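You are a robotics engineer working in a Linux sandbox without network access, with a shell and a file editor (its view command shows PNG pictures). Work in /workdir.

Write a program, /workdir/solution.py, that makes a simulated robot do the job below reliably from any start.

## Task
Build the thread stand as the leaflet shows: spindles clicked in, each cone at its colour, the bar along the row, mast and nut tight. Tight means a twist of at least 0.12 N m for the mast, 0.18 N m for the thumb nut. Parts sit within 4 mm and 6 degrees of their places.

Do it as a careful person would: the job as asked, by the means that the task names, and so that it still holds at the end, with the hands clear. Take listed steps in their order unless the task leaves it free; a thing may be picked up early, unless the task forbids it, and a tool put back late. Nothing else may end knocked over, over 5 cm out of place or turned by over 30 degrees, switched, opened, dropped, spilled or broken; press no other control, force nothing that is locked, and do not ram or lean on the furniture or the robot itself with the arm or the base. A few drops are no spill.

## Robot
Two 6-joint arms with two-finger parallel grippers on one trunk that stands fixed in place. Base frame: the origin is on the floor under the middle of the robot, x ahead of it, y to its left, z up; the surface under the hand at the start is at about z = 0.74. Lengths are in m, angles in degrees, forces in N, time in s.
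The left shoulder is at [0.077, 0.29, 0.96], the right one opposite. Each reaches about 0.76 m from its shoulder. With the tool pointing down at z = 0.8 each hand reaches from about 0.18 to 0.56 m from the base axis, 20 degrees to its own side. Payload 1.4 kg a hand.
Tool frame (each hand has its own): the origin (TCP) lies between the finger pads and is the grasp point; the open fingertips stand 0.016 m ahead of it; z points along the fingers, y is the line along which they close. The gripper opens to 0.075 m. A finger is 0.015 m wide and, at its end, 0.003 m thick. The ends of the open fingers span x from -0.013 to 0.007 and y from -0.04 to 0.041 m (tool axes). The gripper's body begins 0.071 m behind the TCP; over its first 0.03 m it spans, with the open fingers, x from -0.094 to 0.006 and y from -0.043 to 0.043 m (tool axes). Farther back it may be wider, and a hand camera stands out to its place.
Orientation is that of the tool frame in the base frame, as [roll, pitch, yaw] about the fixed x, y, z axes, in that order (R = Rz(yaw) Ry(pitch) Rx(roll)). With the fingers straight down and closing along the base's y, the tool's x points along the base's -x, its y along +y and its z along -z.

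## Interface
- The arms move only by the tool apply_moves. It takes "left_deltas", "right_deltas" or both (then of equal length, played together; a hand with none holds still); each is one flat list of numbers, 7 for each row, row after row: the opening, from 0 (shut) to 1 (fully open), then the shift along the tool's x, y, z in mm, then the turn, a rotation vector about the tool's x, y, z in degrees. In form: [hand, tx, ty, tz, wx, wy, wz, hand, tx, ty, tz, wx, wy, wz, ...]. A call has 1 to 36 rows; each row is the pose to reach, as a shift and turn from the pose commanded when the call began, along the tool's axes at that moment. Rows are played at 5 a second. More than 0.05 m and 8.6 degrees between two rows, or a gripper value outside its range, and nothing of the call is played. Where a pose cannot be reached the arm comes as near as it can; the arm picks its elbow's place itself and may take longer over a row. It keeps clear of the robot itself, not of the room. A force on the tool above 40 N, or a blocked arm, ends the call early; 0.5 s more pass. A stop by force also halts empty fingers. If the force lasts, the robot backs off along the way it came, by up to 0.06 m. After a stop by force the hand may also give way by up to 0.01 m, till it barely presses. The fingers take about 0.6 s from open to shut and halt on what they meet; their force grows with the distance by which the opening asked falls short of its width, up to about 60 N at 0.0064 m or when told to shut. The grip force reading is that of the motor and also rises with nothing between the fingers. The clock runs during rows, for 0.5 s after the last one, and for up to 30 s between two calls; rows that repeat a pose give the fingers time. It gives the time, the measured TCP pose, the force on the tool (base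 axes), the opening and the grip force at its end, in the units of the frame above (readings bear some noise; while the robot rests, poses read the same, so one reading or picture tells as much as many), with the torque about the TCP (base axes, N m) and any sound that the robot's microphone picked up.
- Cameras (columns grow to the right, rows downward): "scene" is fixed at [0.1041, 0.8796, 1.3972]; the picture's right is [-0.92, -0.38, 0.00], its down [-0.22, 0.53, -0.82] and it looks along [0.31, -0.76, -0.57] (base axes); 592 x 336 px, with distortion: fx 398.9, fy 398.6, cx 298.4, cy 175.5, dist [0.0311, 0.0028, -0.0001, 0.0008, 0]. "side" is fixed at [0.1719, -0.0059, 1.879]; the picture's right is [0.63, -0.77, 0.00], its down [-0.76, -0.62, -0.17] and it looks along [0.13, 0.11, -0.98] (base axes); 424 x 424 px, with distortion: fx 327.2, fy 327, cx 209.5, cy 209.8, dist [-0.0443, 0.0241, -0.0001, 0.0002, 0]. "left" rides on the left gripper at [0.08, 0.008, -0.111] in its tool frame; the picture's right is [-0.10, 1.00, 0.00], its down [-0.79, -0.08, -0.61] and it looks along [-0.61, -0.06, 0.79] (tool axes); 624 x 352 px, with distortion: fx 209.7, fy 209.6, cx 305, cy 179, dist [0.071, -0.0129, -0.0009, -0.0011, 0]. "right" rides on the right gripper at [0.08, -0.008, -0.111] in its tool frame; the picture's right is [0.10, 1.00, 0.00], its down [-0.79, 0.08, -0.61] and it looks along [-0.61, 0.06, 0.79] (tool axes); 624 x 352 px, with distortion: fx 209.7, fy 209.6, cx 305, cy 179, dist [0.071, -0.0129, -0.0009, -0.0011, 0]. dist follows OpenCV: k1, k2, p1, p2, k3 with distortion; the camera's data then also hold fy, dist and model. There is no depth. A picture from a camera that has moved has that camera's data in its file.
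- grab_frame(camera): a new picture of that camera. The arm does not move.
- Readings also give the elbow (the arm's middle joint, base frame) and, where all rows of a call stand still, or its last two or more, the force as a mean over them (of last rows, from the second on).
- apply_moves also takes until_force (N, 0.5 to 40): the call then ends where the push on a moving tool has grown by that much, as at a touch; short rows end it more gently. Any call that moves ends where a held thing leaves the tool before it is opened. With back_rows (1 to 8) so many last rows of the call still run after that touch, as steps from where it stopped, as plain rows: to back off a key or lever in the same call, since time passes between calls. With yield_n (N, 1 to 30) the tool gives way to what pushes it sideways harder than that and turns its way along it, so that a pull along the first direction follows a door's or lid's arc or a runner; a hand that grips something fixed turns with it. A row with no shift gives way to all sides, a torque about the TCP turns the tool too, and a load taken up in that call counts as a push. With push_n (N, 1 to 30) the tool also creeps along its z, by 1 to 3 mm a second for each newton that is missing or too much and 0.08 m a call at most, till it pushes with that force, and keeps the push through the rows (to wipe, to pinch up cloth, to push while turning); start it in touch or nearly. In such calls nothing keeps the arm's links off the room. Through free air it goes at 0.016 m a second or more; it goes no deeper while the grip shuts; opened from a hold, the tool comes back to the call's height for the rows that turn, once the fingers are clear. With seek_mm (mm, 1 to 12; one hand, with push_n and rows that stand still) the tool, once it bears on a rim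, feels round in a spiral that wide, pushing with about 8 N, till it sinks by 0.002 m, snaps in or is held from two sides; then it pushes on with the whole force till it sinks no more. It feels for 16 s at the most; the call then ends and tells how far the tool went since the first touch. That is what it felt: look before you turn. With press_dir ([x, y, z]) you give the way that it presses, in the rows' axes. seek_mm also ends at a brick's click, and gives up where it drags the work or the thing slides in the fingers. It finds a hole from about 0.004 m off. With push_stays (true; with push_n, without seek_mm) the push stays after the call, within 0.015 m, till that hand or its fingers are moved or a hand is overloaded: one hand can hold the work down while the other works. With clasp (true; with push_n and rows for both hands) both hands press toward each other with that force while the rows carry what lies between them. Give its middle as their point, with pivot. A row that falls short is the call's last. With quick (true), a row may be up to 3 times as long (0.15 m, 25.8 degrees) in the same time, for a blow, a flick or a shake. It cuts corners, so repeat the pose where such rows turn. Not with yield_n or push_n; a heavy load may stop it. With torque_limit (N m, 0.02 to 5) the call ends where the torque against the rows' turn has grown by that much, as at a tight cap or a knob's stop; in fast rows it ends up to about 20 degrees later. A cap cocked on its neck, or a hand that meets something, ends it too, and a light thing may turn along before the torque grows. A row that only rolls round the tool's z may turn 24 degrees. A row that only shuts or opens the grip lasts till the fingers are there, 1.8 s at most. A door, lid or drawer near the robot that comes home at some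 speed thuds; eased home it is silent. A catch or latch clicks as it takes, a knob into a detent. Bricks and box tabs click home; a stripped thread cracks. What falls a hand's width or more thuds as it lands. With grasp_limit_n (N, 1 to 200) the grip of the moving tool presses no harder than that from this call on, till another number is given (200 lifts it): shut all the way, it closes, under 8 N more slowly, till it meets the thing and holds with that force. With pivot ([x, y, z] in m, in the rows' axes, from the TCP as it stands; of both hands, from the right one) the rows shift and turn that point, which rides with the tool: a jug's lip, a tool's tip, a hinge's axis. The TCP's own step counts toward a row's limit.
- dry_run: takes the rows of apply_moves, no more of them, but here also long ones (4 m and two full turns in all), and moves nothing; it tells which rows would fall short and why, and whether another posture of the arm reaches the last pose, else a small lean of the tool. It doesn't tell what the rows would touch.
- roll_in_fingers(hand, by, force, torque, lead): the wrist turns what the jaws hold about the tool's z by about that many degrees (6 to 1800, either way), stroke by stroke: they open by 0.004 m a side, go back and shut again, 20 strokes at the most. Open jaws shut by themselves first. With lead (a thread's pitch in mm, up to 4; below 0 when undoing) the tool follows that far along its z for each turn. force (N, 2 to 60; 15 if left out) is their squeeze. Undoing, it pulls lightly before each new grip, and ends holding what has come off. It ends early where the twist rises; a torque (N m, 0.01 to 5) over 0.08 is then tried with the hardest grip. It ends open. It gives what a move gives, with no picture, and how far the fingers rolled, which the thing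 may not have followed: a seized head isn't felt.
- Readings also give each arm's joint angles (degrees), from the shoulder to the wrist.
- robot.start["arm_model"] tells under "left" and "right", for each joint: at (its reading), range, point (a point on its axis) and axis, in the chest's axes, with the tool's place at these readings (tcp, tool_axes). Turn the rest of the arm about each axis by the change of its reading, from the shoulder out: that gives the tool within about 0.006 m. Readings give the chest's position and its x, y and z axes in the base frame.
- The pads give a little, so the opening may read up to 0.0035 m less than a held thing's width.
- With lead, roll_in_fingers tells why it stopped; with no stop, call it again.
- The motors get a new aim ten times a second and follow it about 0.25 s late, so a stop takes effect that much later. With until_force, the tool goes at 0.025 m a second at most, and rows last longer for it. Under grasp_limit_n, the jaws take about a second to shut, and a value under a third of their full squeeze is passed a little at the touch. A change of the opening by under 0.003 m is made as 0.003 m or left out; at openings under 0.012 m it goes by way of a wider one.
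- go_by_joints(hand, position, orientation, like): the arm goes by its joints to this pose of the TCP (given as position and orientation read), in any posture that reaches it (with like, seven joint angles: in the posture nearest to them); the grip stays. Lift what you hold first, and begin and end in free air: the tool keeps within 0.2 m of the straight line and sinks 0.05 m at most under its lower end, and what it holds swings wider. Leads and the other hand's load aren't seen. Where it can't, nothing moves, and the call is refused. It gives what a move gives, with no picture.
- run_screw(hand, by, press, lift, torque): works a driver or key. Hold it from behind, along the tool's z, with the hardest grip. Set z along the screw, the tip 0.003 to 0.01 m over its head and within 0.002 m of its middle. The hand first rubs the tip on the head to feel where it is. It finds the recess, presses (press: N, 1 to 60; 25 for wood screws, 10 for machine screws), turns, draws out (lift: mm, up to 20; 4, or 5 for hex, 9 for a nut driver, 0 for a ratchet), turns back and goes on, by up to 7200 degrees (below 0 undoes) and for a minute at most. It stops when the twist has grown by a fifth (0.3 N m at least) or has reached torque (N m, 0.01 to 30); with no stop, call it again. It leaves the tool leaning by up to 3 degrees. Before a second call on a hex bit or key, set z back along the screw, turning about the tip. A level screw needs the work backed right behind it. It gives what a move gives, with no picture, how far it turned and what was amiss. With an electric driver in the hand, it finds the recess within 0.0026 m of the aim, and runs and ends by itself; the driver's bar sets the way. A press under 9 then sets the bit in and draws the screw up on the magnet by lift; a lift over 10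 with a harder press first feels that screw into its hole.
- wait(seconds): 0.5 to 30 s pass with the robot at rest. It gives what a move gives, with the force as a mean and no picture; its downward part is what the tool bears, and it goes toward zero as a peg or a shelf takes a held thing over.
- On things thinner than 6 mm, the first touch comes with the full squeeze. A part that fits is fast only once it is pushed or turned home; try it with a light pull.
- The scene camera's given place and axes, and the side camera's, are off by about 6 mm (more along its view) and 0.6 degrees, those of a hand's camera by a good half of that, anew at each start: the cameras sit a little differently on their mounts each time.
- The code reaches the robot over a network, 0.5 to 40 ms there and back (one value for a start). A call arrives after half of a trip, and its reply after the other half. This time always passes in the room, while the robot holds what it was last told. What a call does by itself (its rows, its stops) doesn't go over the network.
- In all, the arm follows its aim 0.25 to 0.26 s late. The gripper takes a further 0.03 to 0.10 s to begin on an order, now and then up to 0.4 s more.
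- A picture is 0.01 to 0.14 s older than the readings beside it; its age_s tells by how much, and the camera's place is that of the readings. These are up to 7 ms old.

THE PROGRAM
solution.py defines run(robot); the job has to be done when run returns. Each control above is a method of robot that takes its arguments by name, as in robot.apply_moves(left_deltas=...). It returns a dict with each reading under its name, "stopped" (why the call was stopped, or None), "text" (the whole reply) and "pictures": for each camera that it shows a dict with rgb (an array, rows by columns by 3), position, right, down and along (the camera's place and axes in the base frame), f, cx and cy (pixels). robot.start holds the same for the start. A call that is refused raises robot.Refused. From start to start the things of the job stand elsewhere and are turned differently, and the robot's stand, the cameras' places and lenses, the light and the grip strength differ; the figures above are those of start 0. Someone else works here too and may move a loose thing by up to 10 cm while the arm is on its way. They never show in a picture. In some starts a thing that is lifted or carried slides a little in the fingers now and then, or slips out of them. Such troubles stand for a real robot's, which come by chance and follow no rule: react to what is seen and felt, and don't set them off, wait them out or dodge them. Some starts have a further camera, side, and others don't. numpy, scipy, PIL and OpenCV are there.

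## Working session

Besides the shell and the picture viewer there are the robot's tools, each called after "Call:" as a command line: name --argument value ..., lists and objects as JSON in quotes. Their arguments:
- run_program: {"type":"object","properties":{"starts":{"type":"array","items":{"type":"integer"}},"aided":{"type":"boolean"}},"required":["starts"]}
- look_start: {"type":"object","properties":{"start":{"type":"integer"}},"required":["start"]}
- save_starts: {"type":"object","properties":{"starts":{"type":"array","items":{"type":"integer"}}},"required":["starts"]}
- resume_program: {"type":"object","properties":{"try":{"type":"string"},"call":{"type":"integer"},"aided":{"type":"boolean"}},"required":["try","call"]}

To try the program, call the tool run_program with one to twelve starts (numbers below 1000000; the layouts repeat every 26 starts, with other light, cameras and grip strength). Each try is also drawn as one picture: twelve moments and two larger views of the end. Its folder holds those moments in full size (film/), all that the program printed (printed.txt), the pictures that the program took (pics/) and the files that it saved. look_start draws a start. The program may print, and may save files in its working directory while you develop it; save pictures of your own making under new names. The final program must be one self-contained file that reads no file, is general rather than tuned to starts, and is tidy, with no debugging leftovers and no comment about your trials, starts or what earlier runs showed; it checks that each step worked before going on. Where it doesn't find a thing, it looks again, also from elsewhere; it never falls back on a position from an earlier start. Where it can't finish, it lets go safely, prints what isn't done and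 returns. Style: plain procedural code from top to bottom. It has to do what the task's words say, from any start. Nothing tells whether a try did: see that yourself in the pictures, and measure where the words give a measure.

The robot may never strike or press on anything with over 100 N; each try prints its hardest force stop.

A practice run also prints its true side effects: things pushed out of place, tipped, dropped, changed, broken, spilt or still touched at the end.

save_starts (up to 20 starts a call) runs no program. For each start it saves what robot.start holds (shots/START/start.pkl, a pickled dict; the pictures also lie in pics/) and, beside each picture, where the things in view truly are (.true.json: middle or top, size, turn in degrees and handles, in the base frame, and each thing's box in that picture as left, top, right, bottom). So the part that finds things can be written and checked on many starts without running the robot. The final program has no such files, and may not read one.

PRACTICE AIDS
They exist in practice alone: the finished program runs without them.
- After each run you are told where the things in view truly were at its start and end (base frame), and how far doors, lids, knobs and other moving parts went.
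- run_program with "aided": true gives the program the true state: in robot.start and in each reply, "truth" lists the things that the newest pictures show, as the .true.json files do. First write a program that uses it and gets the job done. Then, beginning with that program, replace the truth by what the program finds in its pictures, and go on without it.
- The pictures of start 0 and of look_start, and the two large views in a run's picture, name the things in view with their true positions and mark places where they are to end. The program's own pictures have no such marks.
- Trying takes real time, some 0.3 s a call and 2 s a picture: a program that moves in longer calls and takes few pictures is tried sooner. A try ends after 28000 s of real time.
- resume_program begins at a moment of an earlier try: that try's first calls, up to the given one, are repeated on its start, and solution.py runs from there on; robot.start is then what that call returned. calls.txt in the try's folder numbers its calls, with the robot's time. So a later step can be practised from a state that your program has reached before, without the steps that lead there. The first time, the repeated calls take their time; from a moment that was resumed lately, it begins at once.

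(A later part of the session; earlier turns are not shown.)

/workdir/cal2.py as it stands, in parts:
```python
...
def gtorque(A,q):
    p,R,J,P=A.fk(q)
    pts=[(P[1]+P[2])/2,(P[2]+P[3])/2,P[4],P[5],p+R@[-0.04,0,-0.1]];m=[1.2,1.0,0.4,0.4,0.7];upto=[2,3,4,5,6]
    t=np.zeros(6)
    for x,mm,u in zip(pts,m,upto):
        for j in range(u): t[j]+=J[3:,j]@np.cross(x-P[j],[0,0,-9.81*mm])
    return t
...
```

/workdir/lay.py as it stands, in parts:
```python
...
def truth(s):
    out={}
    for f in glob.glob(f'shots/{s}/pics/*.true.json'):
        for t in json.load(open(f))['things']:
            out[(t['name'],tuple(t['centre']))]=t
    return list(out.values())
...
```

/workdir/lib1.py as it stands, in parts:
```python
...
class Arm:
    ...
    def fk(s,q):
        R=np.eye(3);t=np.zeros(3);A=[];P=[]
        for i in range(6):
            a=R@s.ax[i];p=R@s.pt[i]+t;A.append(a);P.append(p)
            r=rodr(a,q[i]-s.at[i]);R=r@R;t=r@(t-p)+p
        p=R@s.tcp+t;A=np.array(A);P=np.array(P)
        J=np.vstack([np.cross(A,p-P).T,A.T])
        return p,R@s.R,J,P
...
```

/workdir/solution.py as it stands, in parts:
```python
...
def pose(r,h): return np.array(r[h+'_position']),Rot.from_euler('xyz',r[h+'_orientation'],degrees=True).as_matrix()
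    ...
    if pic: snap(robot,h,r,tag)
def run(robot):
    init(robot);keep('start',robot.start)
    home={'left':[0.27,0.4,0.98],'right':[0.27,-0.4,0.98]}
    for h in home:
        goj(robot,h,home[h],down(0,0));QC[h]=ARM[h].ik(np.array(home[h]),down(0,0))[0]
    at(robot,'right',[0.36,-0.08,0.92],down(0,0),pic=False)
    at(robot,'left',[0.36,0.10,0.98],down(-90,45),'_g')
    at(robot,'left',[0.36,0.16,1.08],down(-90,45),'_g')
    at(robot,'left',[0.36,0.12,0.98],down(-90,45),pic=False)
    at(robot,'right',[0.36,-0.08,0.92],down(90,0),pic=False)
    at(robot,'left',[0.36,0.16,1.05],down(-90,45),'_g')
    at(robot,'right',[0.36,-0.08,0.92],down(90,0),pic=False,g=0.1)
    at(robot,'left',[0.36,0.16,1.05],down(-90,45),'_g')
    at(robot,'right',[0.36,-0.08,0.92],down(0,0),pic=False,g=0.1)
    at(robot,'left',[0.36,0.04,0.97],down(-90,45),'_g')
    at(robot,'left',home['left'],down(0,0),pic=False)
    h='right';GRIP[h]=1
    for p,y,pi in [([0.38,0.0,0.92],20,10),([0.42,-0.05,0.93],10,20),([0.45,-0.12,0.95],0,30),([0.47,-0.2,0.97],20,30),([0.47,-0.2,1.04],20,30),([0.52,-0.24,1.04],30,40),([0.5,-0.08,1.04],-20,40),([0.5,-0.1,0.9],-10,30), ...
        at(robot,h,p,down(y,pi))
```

```bash
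cd /workdir; cat basefit.py cal2.py fing.py lay.py
```

```text
from cam import *
G0=np.array([0.1793,0.0495,0.0,0.0286,0.0038,-0.0395,0.018,0.007,0.005])
LW=[[0.2,0.2,-1],[0.5,-0.2,-0.8],[-1,0,0],[0,-1,0]]
def model(G):
    L=[rect(0,0,G[0],G[1],0.013,40,12,[1,0,-0.3])]
    for x,w in zip([-0.14,-0.056,0.056,0.14],LW): L.append(rect(x,G[5],G[6],G[7],0.013,6,3,w))
    for x in[-0.14,-0.056,0,0.056,0.14]: L.append(circ(x,G[8],G[3],G[4],10,[-0.4,-0.4,-0.2]))
    return cat(L)
def tobase(c,b):
    Rb=Rot.from_euler('z',b['yaw'],degrees=True).as_matrix();o=np.array(b['centre'][:2]+[0.74])
    return dict(c,R=Rb.T@c['R'],t=Rb.T@(c['t']-o))
def fingermask(rgb):
    m=(rgb.max(2)<90).astype('u1');m[-1]=1
    n,l=cv2.connectedComponents(m);m=(l==l[-1,300]).astype('u1')
    ys,xs=np.nonzero(m[:-1]);
    return cv2.dilate(m,np.ones((7,7),'u1'))
def measure(c,M,reach,img,mask):
    P,N,T,W=M;uv,n=normals(c,P,N,T)
    ok=(uv>3).all(1)&(uv<np.array(img.shape[1::-1])-4).all(1)&((P-c['t'])@c['R'][:,2]>0.03)
    ii=np.clip(uv,0,np.array(img.shape[1::-1])-1).astype(int);ok&=mask[ii[:,1],ii[:,0]]==0
    off,st=edge_search(img,np.clip(uv,-100,1000),n,W,reach)
    ok&=st>6
    return uv+n*off[:,None],n,ok
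def fit(c):
    img=c['rgb'].astype('f4');mask=fingermask(c['rgb']);M=model(G0)
    # coarse: shift search
    best=None
    sm=cv2.GaussianBlur(img,(0,0),1.5)
    P,N,T,W=M
    for yaw in np.radians([-3,0,3]):
        c1=dict(c,R=Rot.from_rotvec([0,0,yaw]).as_matrix()@c['R'],t=Rot.from_rotvec([0,0,yaw]).apply(c['t']))
        uv,n=normals(c1,P,N,T)
        D=np.mgrid[-30:31:2,-30:31:2].reshape(2,-1).T
        def S(o):
            Q=(uv[None]+D[:,None]+o*n[None]).astype('f4');return (cv2.remap(sm,Q[...,0],Q[...,1],cv2.INTER_LINEAR,borderMode=cv2.BORDER_REPLICATE)*W).sum(-1)
        sc=np.clip(S(-2)-S(2),-30,30).sum(1);k=sc.argmax()
        if best is None or sc[k]>best[0]: best=(sc[k],c1,uv+D[k])
    _,c,uv=best
    ok=(uv>0).all(1)&(uv<[624,352]).all(1)
    x=least_squares(lambda x:np.r_[(proj(moved(c,x),P[ok])-uv[ok]).ravel(),x[:3]*1000,x[3:]*100],np.zeros(6)).x;c=moved(c,x)
    for reach in(7,5,3,2,2):
        q,n,ok=measure(c,M,reach,img,mask)
        f=lambda x:((proj(moved(c,x),P[ok])-q[ok])*n[ok]).sum(1)
        r=least_squares(f,np.zeros(6),loss='cauchy',f_scale=reach*0.2,x_scale=0.01);c=moved(c,r.x)
    return c,q,n,ok,r.fun
if __name__=='__main__':
    OUT=[]
    for s in(1,5,17):
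        L=pickle.load(open(f'runs/009_start{s}/log.pkl','rb'))
        b=[t for t in L[0][1]['truth'] if 'base' in t['name']][0]
        for t,r in L[1:]:
            if t not in('left','right'):continue
            c0=tobase(mkcam(r['pictures'][t]),b)
            c,q,n,ok,res=fit(c0)
            OUT.append(dict(s=s,h=t,c0=c0,c=c,q=q,n=n,ok=ok,good=(np.abs(res)<0.6).sum(),b=b,qj=r['q'],qc=r['qc'],r={k:v for k,v in r.items() if k!='pictures'}))
    print(np.sort([o["good"] for o in OUT])[::10])
    pickle.dump(OUT,open('cal.pkl','wb'))
    Os=[o for o in OUT if o['good']>150][::3]
    def F(x):
        P=model(x[:len(G0)])[0]
        return np.concatenate([((proj(moved(o['c'],x[len(G0)+6*i:][:6]),P[o['ok']])-o['q'][o['ok']])*o['n'][o['ok']]).sum(1) for i,o in enumerate(Os)])
    r=least_squares(F,np.r_[G0,np.zeros(6*len(Os))],loss='cauchy',f_scale=0.3,x_scale=0.01,max_nfev=12)
    print(len(Os),np.round(r.x[:len(G0)]*1000,2),np.median(np.abs(r.fun)))
from basefit import *
from kin import *
def gtorque(A,q):
    p,R,J,P=A.fk(q)
    pts=[(P[1]+P[2])/2,(P[2]+P[3])/2,P[4],P[5],p+R@[-0.04,0,-0.1]];m=[1.2,1.0,0.4,0.4,0.7];upto=[2,3,4,5,6]
    t=np.zeros(6)
    for x,mm,u in zip(pts,m,upto):
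        for j in range(u): t[j]+=J[3:,j]@np.cross(x-P[j],[0,0,-9.81*mm])
    return t
K=np.radians([0,0.11,0.11,0.55,0.8,0])
def truepose(M,q): 
    p,R,_,_=M['A'].fk(q+M['x'][:6]+K*gtorque(M['A'],q));return p+M['x'][13:],R
def truecam(M,r,h):
    p,R=truepose(M,r['q']);x=M['x']
    return dict(mkcam(r['pictures'][h]),R=R@M['Rm']@Rot.from_rotvec(x[9:12]).as_matrix(),t=p+R@(M['tm']+x[6:9]))
if __name__=='__main__':
  O=pickle.load(open('cal.pkl','rb'));MM={}
  for s in(1,5,17):
    st=pickle.load(open(f'runs/009_start{s}/log.pkl','rb'))[0][1]
    for h in('left','right'):
        A=Arm(st['arm_model'][h],np.array(st['chest position']))
        Os=[o for o in O if o['s']==s and o['h']==h and o['good']>125]
        b=Os[0]['b'];Rb=Rot.from_euler('z',b['yaw'],degrees=True).as_matrix();ob=np.array(b['centre'][:2]+[0.74])
        for o in Os:
            o['Rt']=Rb@o['c']['R'];o['tt']=Rb@o['c']['t']+ob;o['R0']=Rb@o['c0']['R'];o['t0']=Rb@o['c0']['t']+ob;o['tau']=gtorque(A,o['qj'])
            p,R,_,_=A.fk(o['qj']);o['Rm']=R.T@o['R0'];o['tm']=R.T@(o['t0']-p)
        Rm=Rot.from_matrix([o['Rm'] for o in Os]).mean().as_matrix();tm=np.mean([o['tm'] for o in Os],0)
        def F(x):
            out=[]
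            for o in Os:
                p,R,_,_=A.fk(o['qj']+x[:6]+K*o['tau'])
                Rc=R@Rm@Rot.from_rotvec(x[9:12]).as_matrix();tc=p+x[13:16]+R@(tm+x[6:9])
                dR=Rot.from_matrix(Rc@o['Rt'].T)
                out.append(np.r_[(dR.apply(ob-o['tt'])+tc-ob)*1000,(dR.as_rotvec()-[0,0,x[12]])*57.3*4])
            return np.r_[np.concatenate(out),x[:6]*20,x[6:9]*200,x[9:12]*100,x[12]*200,x[13:]*50]
        r=least_squares(F,np.zeros(16),x_scale=0.01,loss='soft_l1');x=r.x
        print(s,h,np.round(r.fun[:-16].reshape(-1,6).std(0)/[1,1,1,4,4,4],2),np.round(np.degrees(x[:6]),2),np.round(x[6:9]*1000,1),np.round(np.degrees(x[9:13]),2),np.round(x[13:]*1000,1))
        MM[s,h]=dict(A=A,x=x,Rm=Rm,tm=tm)
  pickle.dump(MM,open('models.pkl','wb'))
from cal2 import *
import os
MM=pickle.load(open('models.pkl','rb'))
V0=np.array([[-0.045,0.0,-0.02],[-0.009,0,0.017],[0.003,0,0.017],[0.003,0.003,0.017],[0.003,0.010,-0.005],[0.003,0.028,-0.035]])
NS=[12,4,2,8,10]
def fmodel(V,w):
    P=[];T=[];S=[];K=[]
    for sg in(1,-1):
        W=(V+[0,w/2,0])*[1,sg,1]
        for i,n in enumerate(NS):
            t=(np.arange(n)+0.5)/n;P.append(W[i]+(W[i+1]-W[i])*t[:,None]);T.append(np.tile(W[i+1]-W[i],(n,1)));S+=[sg]*n;K+=[i]*n
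    return np.concatenate(P),np.concatenate(T),np.array(S),np.array(K)
def camof(h,x,pic):
    M=MM[1,h];return dict(mkcam(pic),R=M['Rm']@Rot.from_rotvec(x[3:]).as_matrix(),t=np.array([0.08,0.008 if h=='left' else -0.008,-0.111])+x[:3])
def meas(c,V,w,reach):
    P,T,S,K=fmodel(V,w);uv=proj(c,P);t=proj(c,P+1e-3*T)-uv;t/=np.linalg.norm(t,axis=1)[:,None]
    n=t[:,::-1]*[1,-1]*S[:,None]
    img=np.sqrt(c['rgb'].astype('f4')*255)
    off,st=edge_search(c['rgb'].astype('f4'),uv,n,np.tile([-.33,-.33,-.33],(len(n),1)),reach)
    return uv+n*off[:,None],n,(st>12)&((K>1)|(w>0.04))
if __name__=='__main__':
    D=[];keys=[]
    for s in sorted(int(x) for x in os.listdir('shots')):
        d=pickle.load(open(f'shots/{s}/start.pkl','rb'))
        for h in('left','right'):
            keys.append((s,h));D.append((len(keys)-1,h,d['pictures'][h],0.075))
            if s in(1,5,17):
                L=pickle.load(open(f'runs/009_start{s}/log.pkl','rb'))
                D+=[(len(keys)-1,h,r['pictures'][h],r[h+'_width']) for t,r in L if t==h+'_f' and r[h+'_width']>0.005]
    X=np.zeros((len(keys),6));V=V0.copy()
    for it,reach in enumerate((12,9,6,4,3,2,2)):
        Ms=[meas(camof(h,X[k],p),V,w,reach) for k,h,p,w in D]
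        base=[camof(h,np.zeros(6),p) for k,h,p,w in D]
        def res(i,x,V):
            k,h,p,w=D[i];q,n,ok=Ms[i];c=base[i];c=dict(c,R=c['R']@rodr(x[3:]/(np.linalg.norm(x[3:])+1e-12),np.linalg.norm(x[3:])),t=c['t']+x[:3])
            return ((proj(c,fmodel(V,w)[0])-q)*n).sum(1)[ok]
        for inner in range(3):
            n=18+X.size;H=np.zeros((n,n));g=np.zeros(n);allr=[]
            for i,(k,h,p,w) in enumerate(D):
                z=np.r_[V.ravel(),X[k]];f=lambda z:res(i,z[18:],z[:18].reshape(6,3));r=f(z)
                J=np.array([(f(z+1e-5*e)-r)/1e-5 for e in np.eye(24)]).T;wt=1/(1+(r/(0.2*reach))**2)/0.3**2
                ix=np.r_[:18,18+6*k:24+6*k];H[np.ix_(ix,ix)]+=J.T@(J*wt[:,None]);g[ix]+=J.T@(r*wt);allr.append(r)
            sg=np.r_[np.full(18,0.003 if it>1 else 0.0003),np.tile([0.0035]*3+[0.006]*3,len(keys))];z=np.r_[(V-V0).ravel(),X.ravel()]
            sg[[2,17]]=1e-5
            d=-np.linalg.solve(H+np.diag(1/sg**2),g+z/sg**2);V=V+d[:18].reshape(6,3);X=X+d[18:].reshape(-1,6)
        print(reach,np.median(np.abs(np.concatenate(allr))))
    print(np.round(V*1000,1));print(X.mean(0).round(4),X.std(0).round(4))
    for k,(s,h) in enumerate(keys):
        if s in(1,5,17): print(s,h,np.round(X[k,:3]*1000,1),np.round(np.degrees(X[k,3:]),2),np.round((MM[s,h]['x'][6:9])*1000,1),np.round(np.degrees(MM[s,h]['x'][9:12]),2))
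    ims=[]
    for i in(0,1,2,3,5,7):
        k,h,p,w=D[i];c=camof(h,X[k],p);ims.append(draw(c,fmodel(V,w)[0],4)[520:1000,850:1600])
    cv2.imwrite('v/a.png',mont(ims,3,0.8))
    pickle.dump((V,X,keys),open('fing.pkl','wb'))
import json,glob,pickle,numpy as np,os
from mont import *
def truth(s):
    out={}
    for f in glob.glob(f'shots/{s}/pics/*.true.json'):
        for t in json.load(open(f))['things']:
            out[(t['name'],tuple(t['centre']))]=t
    return list(out.values())
if __name__=='__main__':
    from collections import defaultdict
    D=defaultdict(list)
    for s in sorted(int(x) for x in os.listdir('shots')):
        T=truth(s)
        d=pickle.load(open(f'shots/{s}/start.pkl','rb'))
        b=[t for t in T if t['name']=='thread stand base'][0]
        print(s,list(d['pictures']),b['centre'],b['yaw'],d['chest position'],len(T))
        for t in T: D[t['name']].append(t['centre']+[t['yaw']]+t['size'])
    for k,v in D.items():
        v=np.array(v); print(k,len(v),v.min(0),v.max(0))
```

```bash
cd /workdir; ls v start0/pics shots/1 shots/1/pics; cat mont.py; cat plan.py; python -c "
from lay import *
for t in truth(1): print(t)
import pickle
d=pickle.load(open('shots/1/start.pkl','rb'));print(d['arm_model']); print(d['text'])
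"
```

```text
shots/1:
pics
start.pkl

shots/1/pics:
000_left.json
000_left.png
000_left.true.json
000_right.json
000_right.png
000_right.true.json
000_scene.json
000_scene.png
000_scene.true.json
000_side.json
000_side.png
000_side.true.json

start0/pics:
000_left.json
000_left.png
000_right.json
000_right.png
000_scene.json
000_scene.png
000_side.json
000_side.png

v:
a.png
b.png
left.png
right.png
import sys,cv2,numpy as np,pickle
def mont(ims,cols,scale=1,interp=cv2.INTER_CUBIC):
    ims=[cv2.resize(i,None,fx=scale,fy=scale,interpolation=interp) for i in ims]
    h=max(i.shape[0] for i in ims); w=max(i.shape[1] for i in ims)
    rows=(len(ims)+cols-1)//cols
    o=np.zeros((rows*h,cols*w,3),np.uint8)
    for k,i in enumerate(ims):
        o[(k//cols)*h:(k//cols)*h+i.shape[0],(k%cols)*w:(k%cols)*w+i.shape[1]]=i
    return o
from lay import *
ims=[]
for s in range(26):
    T=truth(s)
    d=pickle.load(open(f'shots/{s}/start.pkl','rb'))
    p=d['pictures']['side']
    S=0.003
    X,Y=np.meshgrid(np.arange(0.9,0.05,-S),np.arange(0.7,-0.65,-S),indexing='ij')
    P=np.stack([X,Y,np.full_like(X,0.75)],-1)-p['position']
    z=P@p['along'];x=P@p['right']/z;y=P@p['down']/z
    r2=x*x+y*y;k=1+p['dist'][0]*r2+p['dist'][1]*r2*r2
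    im=cv2.remap(p['rgb'][...,::-1].copy(),(p['f']*x*k+p['cx']).astype('f4'),(p['fy']*y*k+p['cy']).astype('f4'),cv2.INTER_CUBIC)
    for t in T:
        c=t['centre'];cv2.circle(im,(int((0.7-c[1])/S),int((0.9-c[0])/S)),2,(0,0,255),-1)
    for sy in(0.3,-0.3):
        cv2.circle(im,(int((0.7-sy)/S),int((0.9-0.06)/S)),int(0.5/S),(0,255,255),1)
    cv2.putText(im,str(s),(5,20),0,0.7,(0,0,255),2)
    ims.append(im)
cv2.imwrite('v/a.png',mont(ims[:16],4))
cv2.imwrite('v/b.png',mont(ims[16:],4))
{'name': 'thread stand base', 'centre': [0.42, 0.034, 0.755], 'size': [0.36, 0.1, 0.03], 'yaw': -95.0, 'tilt': 0, 'foot_top_z': [0.74, 0.77], 'box': [86, 96, 335, 158]}
{'name': 'cone dish', 'centre': [0.612, -0.39, 0.747], 'size': [0.066, 0.066, 0.015], 'yaw': -3.0, 'tilt': 0, 'foot_top_z': [0.74, 0.755], 'box': [50, 204, 90, 224]}
{'name': 'cone adapter', 'centre': [0.49, 0.332, 0.761], 'size': [0.036, 0.034, 0.042], 'yaw': 42.0, 'tilt': 0, 'foot_top_z': [0.74, 0.782], 'box': [393, 161, 413, 171]}
{'name': 'yellow thread cone', 'centre': [0.413, 0.294, 0.796], 'size': [0.061, 0.061, 0.113], 'yaw': -100.0, 'tilt': 0, 'foot_top_z': [0.74, 0.853], 'box': [363, 94, 426, 166]}
{'name': 'cone dish', 'centre': [0.452, -0.289, 0.747], 'size': [0.066, 0.066, 0.015], 'yaw': 85.0, 'tilt': 0, 'foot_top_z': [0.74, 0.755], 'box': [23, 139, 76, 171]}
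{'name': 'cone adapter', 'centre': [0.559, 0.234, 0.761], 'size': [0.036, 0.034, 0.042], 'yaw': 79.0, 'tilt': 0, 'foot_top_z': [0.74, 0.782], 'box': [332, 174, 351, 200]}
{'name': 'orange thread cone', 'centre': [0.3, 0.273, 0.796], 'size': [0.061, 0.061, 0.113], 'yaw': -170.0, 'tilt': 0, 'foot_top_z': [0.74, 0.853], 'box': [356, -3, 444, 75]}
{'name': 'cone dish', 'centre': [0.292, -0.207, 0.747], 'size': [0.066, 0.066, 0.015], 'yaw': -73.0, 'tilt': 0, 'foot_top_z': [0.74, 0.755], 'box': [-33, 16, 36, 78]}
{'name': 'cone adapter', 'centre': [0.571, 0.159, 0.761], 'size': [0.036, 0.034, 0.042], 'yaw': -15.0, 'tilt': 0, 'foot_top_z': [0.74, 0.782], 'box': [298, 181, 314, 206]}
{'name': 'teal thread cone', 'centre': [0.453, 0.437, 0.796], 'size': [0.061, 0.061, 0.113], 'yaw': -162.0, 'tilt': 0, 'foot_top_z': [0.74, 0.853], 'box': [448, 109, 542, 181]}
{'name': 'cone dish', 'centre': [0.296, -0.322, 0.747], 'size': [0.066, 0.066, 0.015], 'yaw': -163.0, 'tilt': 0, 'foot_top_z': [0.74, 0.755]}
{'name': 'cone adapter', 'centre': [0.537, -0.014, 0.761], 'size': [0.036, 0.034, 0.042], 'yaw': -90.0, 'tilt': 0, 'foot_top_z': [0.74, 0.782], 'box': [208, 174, 232, 200]}
{'name': 'purple thread cone', 'centre': [0.317, 0.444, 0.796], 'size': [0.061, 0.061, 0.113], 'yaw': -152.0, 'tilt': 0, 'foot_top_z': [0.74, 0.853], 'box': [497, -10, 640, 75]}
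{'name': 'thread guide bar', 'centre': [0.294, 0.025, 0.758], 'size': [0.316, 0.018, 0.008], 'yaw': -78.0, 'tilt': 0, 'foot_top_z': [0.754, 0.762], 'box': [60, -9, 304, 91]}
{'name': 'spindle', 'centre': [0.545, -0.088, 0.799], 'size': [0.014, 0.014, 0.099], 'yaw': -88.0, 'tilt': 0, 'foot_top_z': [0.75, 0.849], 'box': [160, 191, 188, 230]}
{'name': 'spindle', 'centre': [0.547, -0.133, 0.799], 'size': [0.014, 0.014, 0.099], 'yaw': -88.0, 'tilt': 0, 'foot_top_z': [0.75, 0.849], 'box': [135, 193, 167, 232]}
{'left': {'at': [19.41, 18.01, 0.0, 88.57, 74.79, 91.28, 18.84], 'range': [[-148.0, 173.0], [-88.0, 118.0], [0.0, 0.0], [2.0, 175.0], [-88.0, 88.0], [2.0, 178.0], [-118.0, 118.0]], 'point': [[0.06, 0.3, -0.0409], [0.0789, 0.2933, 0.0], [0.0789, 0.2933, 0.0], [0.1558, 0.2662, 0.2511], [0.3935, 0.1825, 0.2387], [0.429, 0.17, 0.1637], [0.3913, 0.1841, 0.1294]], 'axis': [[0.0, 0.0, -1.0], [0.3323, 0.9432, 0.0], [0.0, 0.0, 0.0], [0.3323, 0.9432, 0.0], [0.3323, 0.9432, 0.0], [0.9429, -0.3322, -0.024], [0.0152, -0.029, 0.9995]], 'slides': [False, False, False, False, False, False, False], 'tcp': [0.3453, 0.1884, -0.0008], 'tool_axes': [[-0.9998, 0.01, 0.0155], [0.0104, 0.9995, 0.0288], [-0.0152, 0.029, -0.9995]]}, 'right': {'at': [-29.75, 6.56, 0.0, 96.15, 78.5, 90.19, -28.8], 'range': [[-148.0, 173.0], [-88.0, 118.0], [0.0, 0.0], [2.0, 175.0], [-88.0, 88.0], [2.0, 178.0], [-118.0, 118.0]], 'point': [[0.06, -0.3, -0.0409], [0.0774, -0.3099, 0.0], [0.0774, -0.3099, 0.0], [0.1036, -0.3249, 0.2623], [0.3225, -0.45, 0.2669], [0.3554, -0.4688, 0.1921], [0.3204, -0.449, 0.1576]], 'axis': [[0.0, 0.0, 1.0], [0.4962, 0.8682, 0.0], [0.0, 0.0, 0.0], [0.4962, 0.8682, 0.0], [0.4962, 0.8682, 0.0], [-0.868, 0.4961, 0.0211], [-0.0199, 0.0076, -0.9998]], 'slides': [False, False, False, False, False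, False, False], 'tcp': [0.2738, -0.4473, 0.0275], 'tool_axes': [[-0.9997, 0.0165, 0.0201], [0.0166, 0.9998, 0.0073], [-0.0199, 0.0076, -0.9998]]}}
clock: 0.0
left_position: [0.3454, 0.1883, 0.9591]
left_orientation: [178.3, -0.9, 179.4]
left_wrist_force: [-0.4, -0.9, -0.3]
left_moment: [0.01, 0.02, -0.02]
left_width: 0.075
left_finger_force: 0.1
left_joint angles: [19.4, 18.0, 0.0, 88.6, 74.8, 91.3, 18.8]
left_elbow: [0.1562, 0.266, 1.211]
right_position: [0.2739, -0.4474, 0.9875]
right_orientation: [179.6, -1.1, 179.1]
right_wrist_force: [-0.4, -0.1, 0.0]
right_moment: [-0.01, 0.01, 0.05]
right_width: 0.075
right_finger_force: 0.0
right_joint angles: [-29.7, 6.6, 0.0, 96.2, 78.5, 90.2, -28.8]
right_elbow: [0.1039, -0.325, 1.2221]
chest position: [-0.0, 0.0001, 0.96]
chest axes: [[1.0, 0.0, 0.0], [0.0, 1.0, 0.0], [0.0, 0.0, 1.0]]
```

View /workdir/start0/pics/000_scene.png

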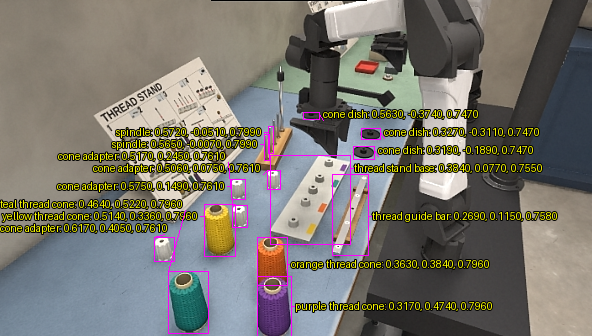

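```bash
cd /workdir; export OMP_NUM_THREADS=1 OPENBLAS_NUM_THREADS=1; python plan.py; ls runs runs/010_start1 runs/010_start1/pics | head -80
```

```text
runs:
003_start0
004_start0
005_start0
006_start0
007_start0
007_start1
007_start2
008_start1
008_start17
008_start5
009_start1
009_start17
009_start5
010_start1

runs/010_start1:
calls.txt
film
film.png
log.pkl
pics
printed.txt
solution.py

runs/010_start1/pics:
000_left.json
000_left.png
000_right.json
000_right.png
000_scene.json
000_scene.png
000_side.json
000_side.png
007_left.json
007_left.png
010_left.json
010_left.png
015_left.json
015_left.png
019_left.json
019_left.png
024_left.json
024_left.png
028_right.json
028_right.png
031_right.json
031_right.png
033_right.json
033_right.png
036_right.json
036_right.png
038_right.json
038_right.png
041_right.json
041_right.png
045_right.json
045_right.png
048_right.json
048_right.png
051_right.json
051_right.png
053_right.json
053_right.png
056_right.json
056_right.png
059_right.json
059_right.png
062_right.json
062_right.png
```

View /workdir/v/a.png

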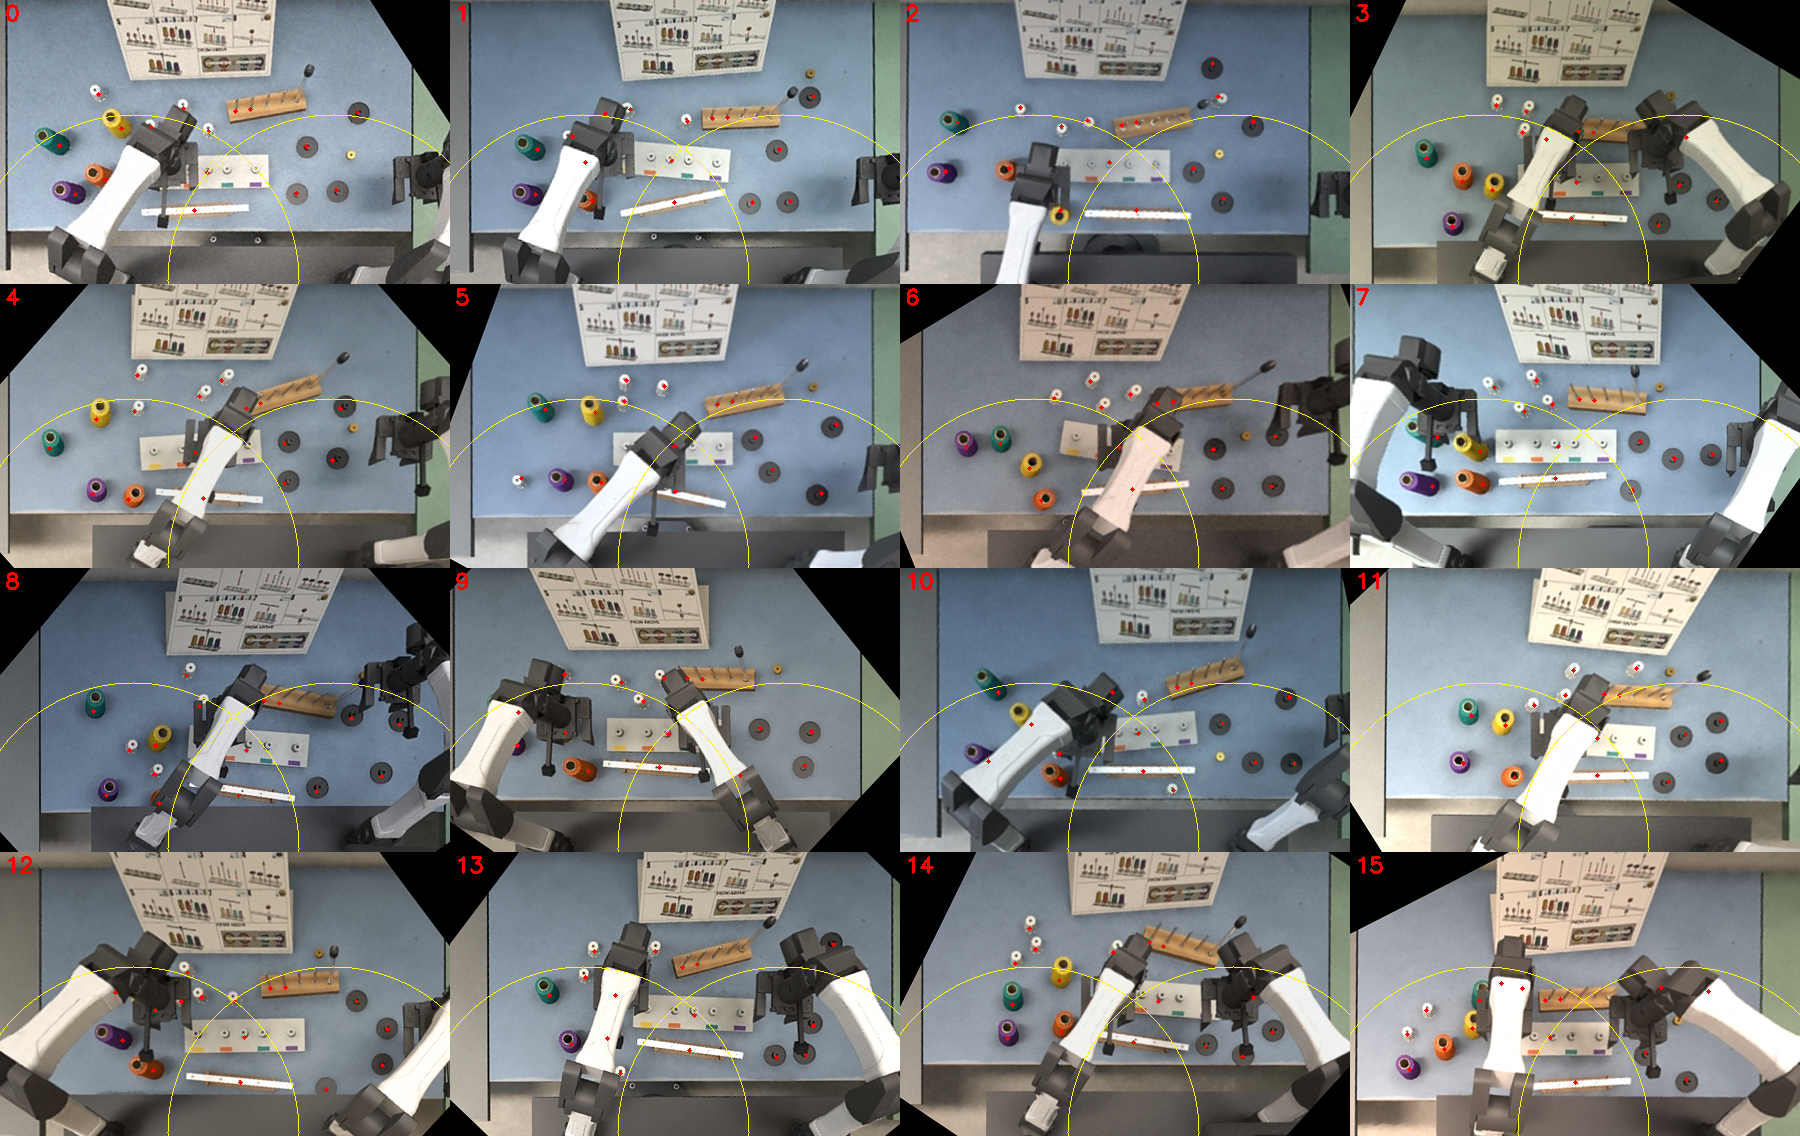

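```bash
cd /workdir; export OMP_NUM_THREADS=1 OPENBLAS_NUM_THREADS=1; cat > stiff.py <<'E'
from cal2 import *
np.set_printoptions(precision=2,suppress=True,linewidth=150)
for s in(1,5,17):
    L=pickle.load(open(f'runs/009_start{s}/log.pkl','rb'));st=L[0][1]
    for h in('left','right'):
        A=Arm(st['arm_model'][h],np.array(st['chest position']))
        D=[];T=[];G=[]
        for t,r in L:
            if t!=h: continue
            J=A.fk(r['q'])[2];T.append(J.T@np.r_[r[h+'_wrist_force'],r[h+'_moment']]);D.append(r['qc']-r['q']);G.append(gtorque(A,r['q']))
        D=np.array(D);T=np.array(T);G=np.array(G)
        out=[]
        for j in range(6):
            X=np.c_[D[:,j],np.ones(len(D))]
            c=np.linalg.lstsq(X,T[:,j],rcond=None)[0];out.append([c[0],c[1],(X@c-T[:,j]).std(),np.degrees(D[:,j].mean()),np.degrees(D[:,j].std())])
        print(s,h);print(np.array(out).T)
E
python stiff.py; cat runs/010_start1/calls.txt | head -20
```

```text
1 left
[[-19.99  10.46 -36.95   6.58  -0.79  -1.64]
 [ -0.01  -0.01  -0.22  -0.11  -0.01   0.01]
 [  0.17   0.18   0.29   0.24   0.08   0.03]
 [ -0.08  -0.3   -0.03  -0.13  -0.16   0.03]
 [  0.18   0.33   0.3    0.39   0.56   0.31]]
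1 right
[[  4.98   4.89 -34.98   9.8   -4.66   0.3 ]
 [  0.03   0.01  -0.12  -0.03  -0.01   0.  ]
 [  0.16   0.19   0.26   0.18   0.07   0.04]
 [ -0.12  -0.25  -0.02  -0.25  -0.15   0.01]
 [  0.13   0.3    0.25   0.35   0.22   0.29]]
5 left
[[-22.07   4.71 -31.86   0.89   6.38  -2.5 ]
 [  0.     0.08  -0.07  -0.06  -0.01   0.01]
 [  0.18   0.24   0.38   0.28   0.08   0.05]
 [ -0.09  -0.24  -0.07  -0.17  -0.12  -0.  ]
 [  0.1    0.38   0.28   0.43   0.23   0.34]]
5 right
[[  0.71  20.21 -39.01  25.83  -2.05  -2.58]
 [  0.03   0.11  -0.09  -0.01  -0.02   0.01]
 [  0.17   0.23   0.33   0.25   0.09   0.03]
 [ -0.07  -0.26  -0.    -0.11  -0.08   0.06]
 [  0.16   0.35   0.33   0.27   0.38   0.29]]
17 left
[[  5.99   2.26 -18.78   8.55  -2.49  -2.8 ]
 [  0.02  -0.03  -0.2   -0.13  -0.01   0.01]
 [  0.22   0.25   0.31   0.2    0.1    0.04]
 [ -0.06  -0.35   0.04  -0.22  -0.16  -0.02]
 [  0.15   0.44   0.27   0.43   0.59   0.3 ]]
17 right
[[-24.03   3.96 -37.85  19.93  -2.8   -0.09]
 [  0.01   0.03  -0.09  -0.05  -0.02   0.01]
 [  0.25   0.21   0.3    0.24   0.11   0.04]
 [ -0.06  -0.26   0.01  -0.1   -0.03   0.07]
 [  0.18   0.42   0.32   0.23   0.33   0.35]]
1 1.2 s go_by_joints
2 2.1 s go_by_joints
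3 7.4 s apply_moves
4 15.0 s apply_moves
5 15.0 s grab_frame
6 20.8 s apply_moves
7 20.8 s grab_frame
8 23.8 s apply_moves
9 27.1 s apply_moves
10 32.1 s apply_moves
11 32.1 s grab_frame
12 33.6 s apply_moves
13 37.0 s apply_moves
14 37.0 s grab_frame
15 40.4 s apply_moves
16 46.7 s apply_moves
17 46.8 s grab_frame
18 51.9 s apply_moves
19 56.7 s apply_moves
20 56.7 s grab_frame
```

```bash
mkdir -p /workdir/src; cd /workdir/src; cat > a_head.py <<'E'
"""Assembles the thread stand: mast, spindles, dishes, adapters, cones, guide bar and thumb nut."""
from types import SimpleNamespace

import cv2
import numpy as np
from scipy.optimize import least_squares
from scipy.spatial.transform import Rotation

MM = 0.001
DEG = np.pi / 180
TABLE = 0.74
UP = np.array([0.0, 0.0, 1.0])

world = SimpleNamespace()
E
cat > b_kin.py <<'E'


# ---------------------------------------------------------------- kinematics

JOINTS = [0, 1, 3, 4, 5, 6]
FLEX = np.array([0, 0.11, 0.11, 0.55, 0.8, 0]) * DEG
LINK_MASS = [1.2, 1.0, 0.4, 0.4, 0.7]


def unit(v):
    return v / (np.linalg.norm(v, axis=-1, keepdims=True) + 1e-12)


def apply(R, v):
    return np.einsum('...ij,...j->...i', R, v)


def turn(vector):
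    return Rotation.from_rotvec(vector).as_matrix()


def turn_between(R, target):
    return Rotation.from_matrix(target @ np.swapaxes(R, -1, -2)).as_rotvec()


def facing(yaw, pitch):
    """Tool axes with the jaws level, heading along yaw, the fingers raised from straight down by pitch."""
    yaw, pitch = np.broadcast_arrays(yaw, pitch)
    cy, sy, cp, sp = np.cos(yaw), np.sin(yaw), np.cos(pitch), np.sin(pitch)
    return np.stack([np.stack([-cy * cp, -sy * cp, -sp], -1), np.stack([-sy, cy, 0 * cy], -1),
                     np.stack([cy * sp, sy * sp, -cp], -1)], -1)


def chain(arm, q):
    """Tool place and axes, and each joint's axis and point, for one or many sets of joint angles."""
    q = np.asarray(q)
    R = np.broadcast_to(np.eye(3), q.shape[:-1] + (3, 3))
    t = np.zeros(q.shape[:-1] + (3,))
    sine, versine = np.sin(q - arm.at)[..., None, None], 1 - np.cos(q - arm.at)[..., None, None]
    axes, points = [], []
    for j in range(6):
        axes.append(R @ arm.axis[j])
        points.append(R @ arm.point[j] + t)
        R = R @ (np.eye(3) + sine[..., j, :, :] * arm.skew[j] + versine[..., j, :, :] * arm.skew2[j])
        t = points[j] - R @ arm.point[j]
    return R @ arm.tcp + t, R @ arm.tool, np.stack(axes, -2), np.stack(points, -2)


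def jacobian(place, axes, points):
    return np.swapaxes(np.concatenate([np.cross(axes, place[..., None, :] - points), axes], -1), -1, -2)


def sag(arm, q):
    """How far the joints bend beyond their readings under the arm's own weight."""
    p, R, axes, points = chain(arm, q)
    middles = [(points[..., 1, :] + points[..., 2, :]) / 2, (points[..., 2, :] + points[..., 3, :]) / 2,
               points[..., 4, :], points[..., 5, :], p + R @ [-0.04, 0, -0.1]]
    torque = np.zeros(np.shape(q))
    for k, (middle, mass) in enumerate(zip(middles, LINK_MASS)):
        lever = np.cross(middle[..., None, :] - points, -9.81 * mass * UP)
        torque[..., :k + 2] += (axes * lever).sum(-1)[..., :k + 2]
    return FLEX * torque


def tool_pose(arm, q=None):
    """Where the tool truly is at these joint readings, by the calibrated model."""
    q = arm.q if q is None else q
    p, R, _, _ = chain(arm, q + arm.zero + sag(arm, q))
    return p + arm.shift, R


def solve(arm, place, R, seed=None):
    """Joint readings that truly put the tool at one or many poses, and which of them are within reach."""
    shape = np.broadcast_shapes(np.shape(place)[:-1], np.shape(R)[:-2])
    place = np.broadcast_to(place - arm.shift, shape + (3,)).reshape(-1, 3)
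    R = np.broadcast_to(R, shape + (3, 3)).reshape(-1, 3, 3)
    if seed is None:
        wrist = place - 0.15 * R[:, :, 2] - arm.point[0]
        seed = np.tile(np.array([0, 30, 85, 45, 90, 0]) * DEG, (len(place), 1))
        seed[:, 0] = np.arctan2(wrist[:, 1], wrist[:, 0]) * np.sign(arm.axis[0, 2])
    else:
        seed = np.broadcast_to(seed + arm.zero, shape + (6,)).reshape(-1, 6)
    q = seed.copy()
    weight = np.array([1, 1, 1, 0.2, 0.2, 0.2])
    miss = np.ones(len(q))
    busy = np.arange(len(q))
    for _ in range(22):
        p, axes_now, axes, points = chain(arm, q[busy])
        error = np.concatenate([place[busy] - p, turn_between(axes_now, R[busy])], -1) * weight
        miss[busy] = np.linalg.norm(error, axis=1)
        going = miss[busy] > 2e-5
        if not going.any():
            break
        J = (jacobian(p, axes, points) * weight[:, None])[going]
        Jt = np.swapaxes(J, 1, 2)
        step = np.linalg.solve(Jt @ J + 5e-5 * np.eye(6), Jt @ error[going][..., None])[..., 0]
        busy = busy[going]
        q[busy] += step * np.minimum(1, 0.5 / np.abs(step).max(1, keepdims=True))
        q[busy] = np.clip(q[busy], arm.low - 0.1, arm.high + 0.1)
    q = q - arm.zero
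    q = q - sag(arm, q - sag(arm, q))
    ok = (miss < 2e-4) & (q > arm.low).all(1) & (q < arm.high).all(1)
    return q.reshape(shape + (6,)), ok.reshape(shape)


def make_arm(name):
    start = world.robot.start
    model = start['arm_model'][name]
    chest = np.array(start['chest position'])
    axis = unit(np.array(model['axis'], float)[JOINTS])
    skew = np.array([np.cross(np.eye(3), a) for a in axis])
    limits = np.array(model['range'])[JOINTS] * DEG
    left, _, right = np.linalg.svd(np.array(model['tool_axes']).T)
    arm = SimpleNamespace(
        name=name, at=np.array(model['at'])[JOINTS] * DEG, axis=axis, skew=skew, skew2=skew @ skew,
        point=np.array(model['point'])[JOINTS] + chest, tcp=np.array(model['tcp']) + chest, tool=left @ right,
        low=limits[:, 0] + 5 * DEG, high=limits[:, 1] - 5 * DEG, zero=np.zeros(6), shift=np.zeros(3),
        opening=0.075, load=None)
    arm.high[2] = min(arm.high[2], 170 * DEG)
    take_readings(arm, start)
    arm.aim = arm.q.copy()
    return arm


def take_readings(arm, reply):
    """Keeps the arm's readings; the joint angles are sharpened with the finer reading of the pose."""
    read = np.array(reply[arm.name + '_joint angles'])[JOINTS] * DEG
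    R_read = Rotation.from_euler('xyz', reply[arm.name + '_orientation'], degrees=True).as_matrix()
    p, R, axes, points = chain(arm, read)
    J = jacobian(p, axes, points)
    weight = np.array([10, 10, 10, 1, 1, 1.0])
    error = np.r_[reply[arm.name + '_position'] - p, turn_between(R, R_read)]
    arm.q = read + np.linalg.lstsq(np.vstack([J * weight[:, None], np.eye(6)]),
                                   np.r_[error * weight, np.zeros(6)], rcond=None)[0]
    arm.wrench = np.r_[reply[arm.name + '_wrist_force'], reply[arm.name + '_moment']]
    arm.torque = J.T @ arm.wrench
    arm.width = reply[arm.name + '_width']
    arm.squeeze = reply[arm.name + '_finger_force']
E
cat > x_dev.py <<'E'

import pickle,time
np.set_printoptions(precision=2,suppress=True,linewidth=170)
LOG=[]
BAND=np.array([0.35,1.3,-0.9,1.5,1.0,0.9])*DEG
def keep(tag,**d):
    LOG.append((tag,d))
def flush():
    pickle.dump(LOG,open('log.pkl','wb'))
def rd(r):
    for a in world.arms: take_readings(a,r)
    world.reply=r
    return r
def goj(arm,q):
    p,R,_,_=chain(arm,q)
    r=world.robot.go_by_joints(hand=arm.name,position=p.tolist(),orientation=Rotation.from_matrix(R).as_euler('xyz',degrees=True).tolist())
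    arm.aim=q.copy();return rd(r)
def play(arm,path,**kw):
    out=[];last=arm.aim
    for q in path:
        p,R,_,_=chain(arm,np.array([last,q]))
        n=int(max(1,np.ceil(np.linalg.norm(p[1]-p[0])/0.048),np.ceil(np.linalg.norm(turn_between(R[0],R[1]))/(8.4*DEG))))
        out+=[last+(q-last)*(i+1)/n for i in range(n)];last=q
    while out:
        part,out=np.array(out[:36]),out[36:]
        p0,R0,_,_=chain(arm,arm.aim);p,R,_,_=chain(arm,part)
        rows=np.c_[np.full(len(part),arm.opening/0.075),(p-p0)@R0*1000,Rotation.from_matrix(R0.T@R).as_rotvec(degrees=True)]
        r=rd(world.robot.apply_moves(**{arm.name+'_deltas':rows.ravel().tolist()},**kw));arm.aim=part[-1]
        if r['stopped'] or 'reach' in r['text']: print('!!',r['stopped'],note(r));break
    return r
def note(r): return ' | '.join(l for l in r['text'].split('\n') if not l.startswith(('left_','right_','chest','clock')))
def dither(arm,q,n=12,a0=2.2,a1=0.8):
    J=jacobian(*[chain(arm,q)[i] for i in(0,2,3)]);amax=4.1*DEG/np.linalg.norm(J[3:]@BAND)
    return [q+BAND*min(a,amax)*(-1)**i for i,a in enumerate(np.linspace(a0,a1,n))]+[q]
def ramp(a,b,step=5):
    n=int(np.ceil(np.abs(b-a).sum()/(step*DEG)))+1
    return [a+(b-a)*(i+1)/n for i in range(n)]
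def ik(arm,p,R):
    q,ok=solve(arm,np.array(p,float),R)
    assert ok,('unreachable',arm.name,p)
    return q
def go(arm,p,R,fine=True,**kw):
    q=ik(arm,p,R)
    play(arm,ramp(arm.aim,q)+(dither(arm,q) if fine else []),**kw)
    if fine:
        off=np.zeros(6)
        for k in range(3):
            if np.linalg.norm(tool_pose(arm)[0]-p)<0.8*MM:break
            off+=(q-arm.q)*0.8
            play(arm,dither(arm,q+off,10))
    say(arm,p,R)
def say(arm,p=None,R=None,tag=''):
    P,RR=tool_pose(arm)
    print(tag,arm.name,'t',world.reply['clock'],(P-(0 if p is None else p))*1000,'' if R is None else turn_between(R,RR)/DEG,'W',arm.wrench,'w',arm.width,arm.squeeze,note(world.reply))
def grip(arm,w,n=4,**kw):
    arm.opening=w;return play(arm,[arm.aim]*n,**kw)
def snap(name,tag=''):
    f=world.robot.grab_frame(camera=name)
    keep(tag,cam=name,pic=f['pictures'][name],truth=f.get('truth'),q={a.name:a.q.copy() for a in world.arms},w={a.name:a.width for a in world.arms},clock=world.reply['clock'])
    return f
def radial(arm,p): return np.arctan2(p[1]-arm.point[0,1],p[0]-arm.point[0,0])
def setup(robot,s):
    world.robot=robot;world.arms=L,R=make_arm('left'),make_arm('right');world.reply=robot.start
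    keep('start',start=robot.start)
    for a in world.arms:
        x=np.array(CAL[s,a.name]);a.zero=x[:6];a.shift=x[13:]
    return L,R
E
cat > ../mk.py <<'E'
import sys,pickle
MM=pickle.load(open('/workdir/models.pkl','rb'))
src=''.join(open(f'/workdir/src/{f}.py').read() for f in('a_head','b_kin','x_dev'))
src+='CAL='+repr({k:[round(float(x),6) for x in v['x']] for k,v in MM.items()})+'\n'
src+=open(sys.argv[1]).read()
src+='''
def run(robot):
    try: main(robot)
    finally: flush()
'''
open('/workdir/solution.py','w').write(src)
E
cat > ../e1.py <<'E'
def main(robot):
    L,R=setup(robot,1)
    goj(R,R.q);goj(L,L.q)
    p=np.array([0.42,-0.42,0.80]);Rt=facing(radial(R,p),20*DEG)
    R.opening=0
    go(R,p,Rt)
    p[2]=0.76
    go(R,p,Rt)
    q0=R.aim.copy();pp,_,ax,pt=chain(R,q0);J=jacobian(pp,ax,pt)
    KP=np.array([80,80,80,20,20,20.])
    for F in(3,6,10,15,20,25,30,20,10,0):
        q=q0+J.T@np.array([0,0,-F,0,0,0])/KP
        r=play(R,ramp(R.aim,q,3)+[q]*4)
        say(R,p,Rt,F);print('   dq',(R.aim-R.q)/DEG,'tau',R.torque,'kp',-R.torque/(R.aim-R.q))
        if r['stopped']:break
    p[2]=0.78
    r=goj(R,ik(R,p,Rt));say(R,p,Rt,'goj')
    q=ik(R,p-[0,0,0.06],Rt)
    r=play(R,ramp(R.aim,q,1),until_force=5);say(R,p,Rt,'until');print(R.torque)
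    r=goj(R,R.q);say(R,p,Rt,'resync');print(R.torque)
    r=play(R,[R.aim]*10,push_n=15,press_dir=(Rt.T@-UP).tolist());say(R,p,Rt,'push');print(R.torque)
    r=play(R,[R.aim]*3);say(R,p,Rt,'after');print(R.torque)
    r=goj(R,R.q);say(R,p,Rt,'resync');print(R.torque)
    r=goj(R,ik(R,p+[0,0,0.05],Rt));say(R,p,Rt,'goj')
E
cd ..; python mk.py e1.py; python -c "
import pickle,time,numpy as np,types
exec(open('solution.py').read())
rb=types.SimpleNamespace(start=pickle.load(open('shots/1/start.pkl','rb')))
L,R=setup(rb,1)
t=time.time();q,ok=solve(R,np.array([0.42,-0.42,0.8]),facing(np.linspace(-2,2,41)[:,None],np.linspace(0,1.4,15)[None]));print(time.time()-t,ok.sum());print(ok.astype(int).T)
print(np.abs(tool_pose(R,q[ok])[0]-[0.42,-0.42,0.8]).max())
t=time.time();ik(R,[0.42,-0.42,0.8],facing(0,0.3));print(time.time()-t)
"
```

```text
0.0333406925201416 457
[[1 1 1 1 1 1 1 1 1 1 1 1 1 1 1 1 1 1 1 1 1 1 1 1 1 1 1 1 1 1 1 1 1 1 1 1 1 1 0 0 0]
 [1 1 1 1 1 1 1 1 1 1 1 1 1 1 1 1 1 1 1 1 1 1 1 1 1 1 1 1 1 1 1 1 1 1 1 1 1 1 0 0 0]
 [1 1 1 1 1 1 1 1 1 1 1 1 1 1 1 1 1 1 1 1 1 1 1 1 1 1 1 1 1 1 1 1 1 1 1 1 1 0 0 0 0]
 [1 1 1 1 1 1 1 1 1 1 1 1 1 1 1 1 1 1 1 1 1 1 1 1 1 1 1 1 1 1 1 1 1 1 1 1 1 0 0 0 0]
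 [1 1 1 1 1 1 1 1 1 1 1 1 1 1 1 1 1 1 1 1 1 1 1 1 1 1 1 1 1 1 1 1 1 1 1 1 0 0 0 0 0]
 [1 1 1 1 1 1 1 1 1 1 1 1 1 1 1 1 1 1 1 1 1 1 1 1 1 1 1 1 1 1 1 1 1 1 1 1 0 0 0 0 0]
 [1 1 1 1 1 1 1 1 1 1 1 1 1 1 1 1 1 1 1 1 1 1 1 1 1 1 1 1 1 1 1 1 1 1 1 0 0 0 0 0 0]
 [0 1 1 1 1 1 1 1 1 1 1 1 1 1 1 1 1 1 1 1 1 1 1 1 1 1 1 1 1 1 1 1 1 1 0 0 0 0 0 0 0]
 [0 1 1 1 1 1 1 1 1 1 1 1 1 1 1 1 1 1 1 1 1 1 1 1 1 1 1 1 1 1 1 1 1 1 0 0 0 0 0 0 0]
 [0 0 1 1 1 1 1 1 1 1 1 1 1 1 1 1 1 1 1 1 1 1 1 1 1 1 1 1 1 1 1 1 1 0 0 0 0 0 0 0 0]
 [0 0 0 1 1 1 1 1 1 1 1 1 1 1 1 1 1 1 1 1 1 1 1 1 1 1 1 1 1 1 1 1 0 0 0 0 0 0 0 0 0]
 [0 0 0 1 1 1 1 1 1 1 1 1 1 1 1 1 1 1 1 1 1 1 1 1 1 1 1 1 1 1 1 0 0 0 0 0 0 0 0 0 0]
 [0 0 0 0 1 1 1 1 1 1 1 1 1 1 1 0 0 0 0 1 1 1 1 1 1 1 1 1 1 1 1 0 0 0 0 0 0 0 0 0 0]
 [0 0 0 0 0 1 1 1 1 1 1 1 0 0 0 0 0 0 0 0 0 0 0 1 1 1 1 1 1 1 0 0 0 0 0 0 0 0 0 0 0]
 [0 0 0 0 0 1 1 1 1 1 0 0 0 0 0 0 0 0 0 0 0 0 0 0 0 1 1 1 1 0 0 0 0 0 0 0 0 0 0 0 0]]
1.750439618908306e-05
0.0017561912536621094
```

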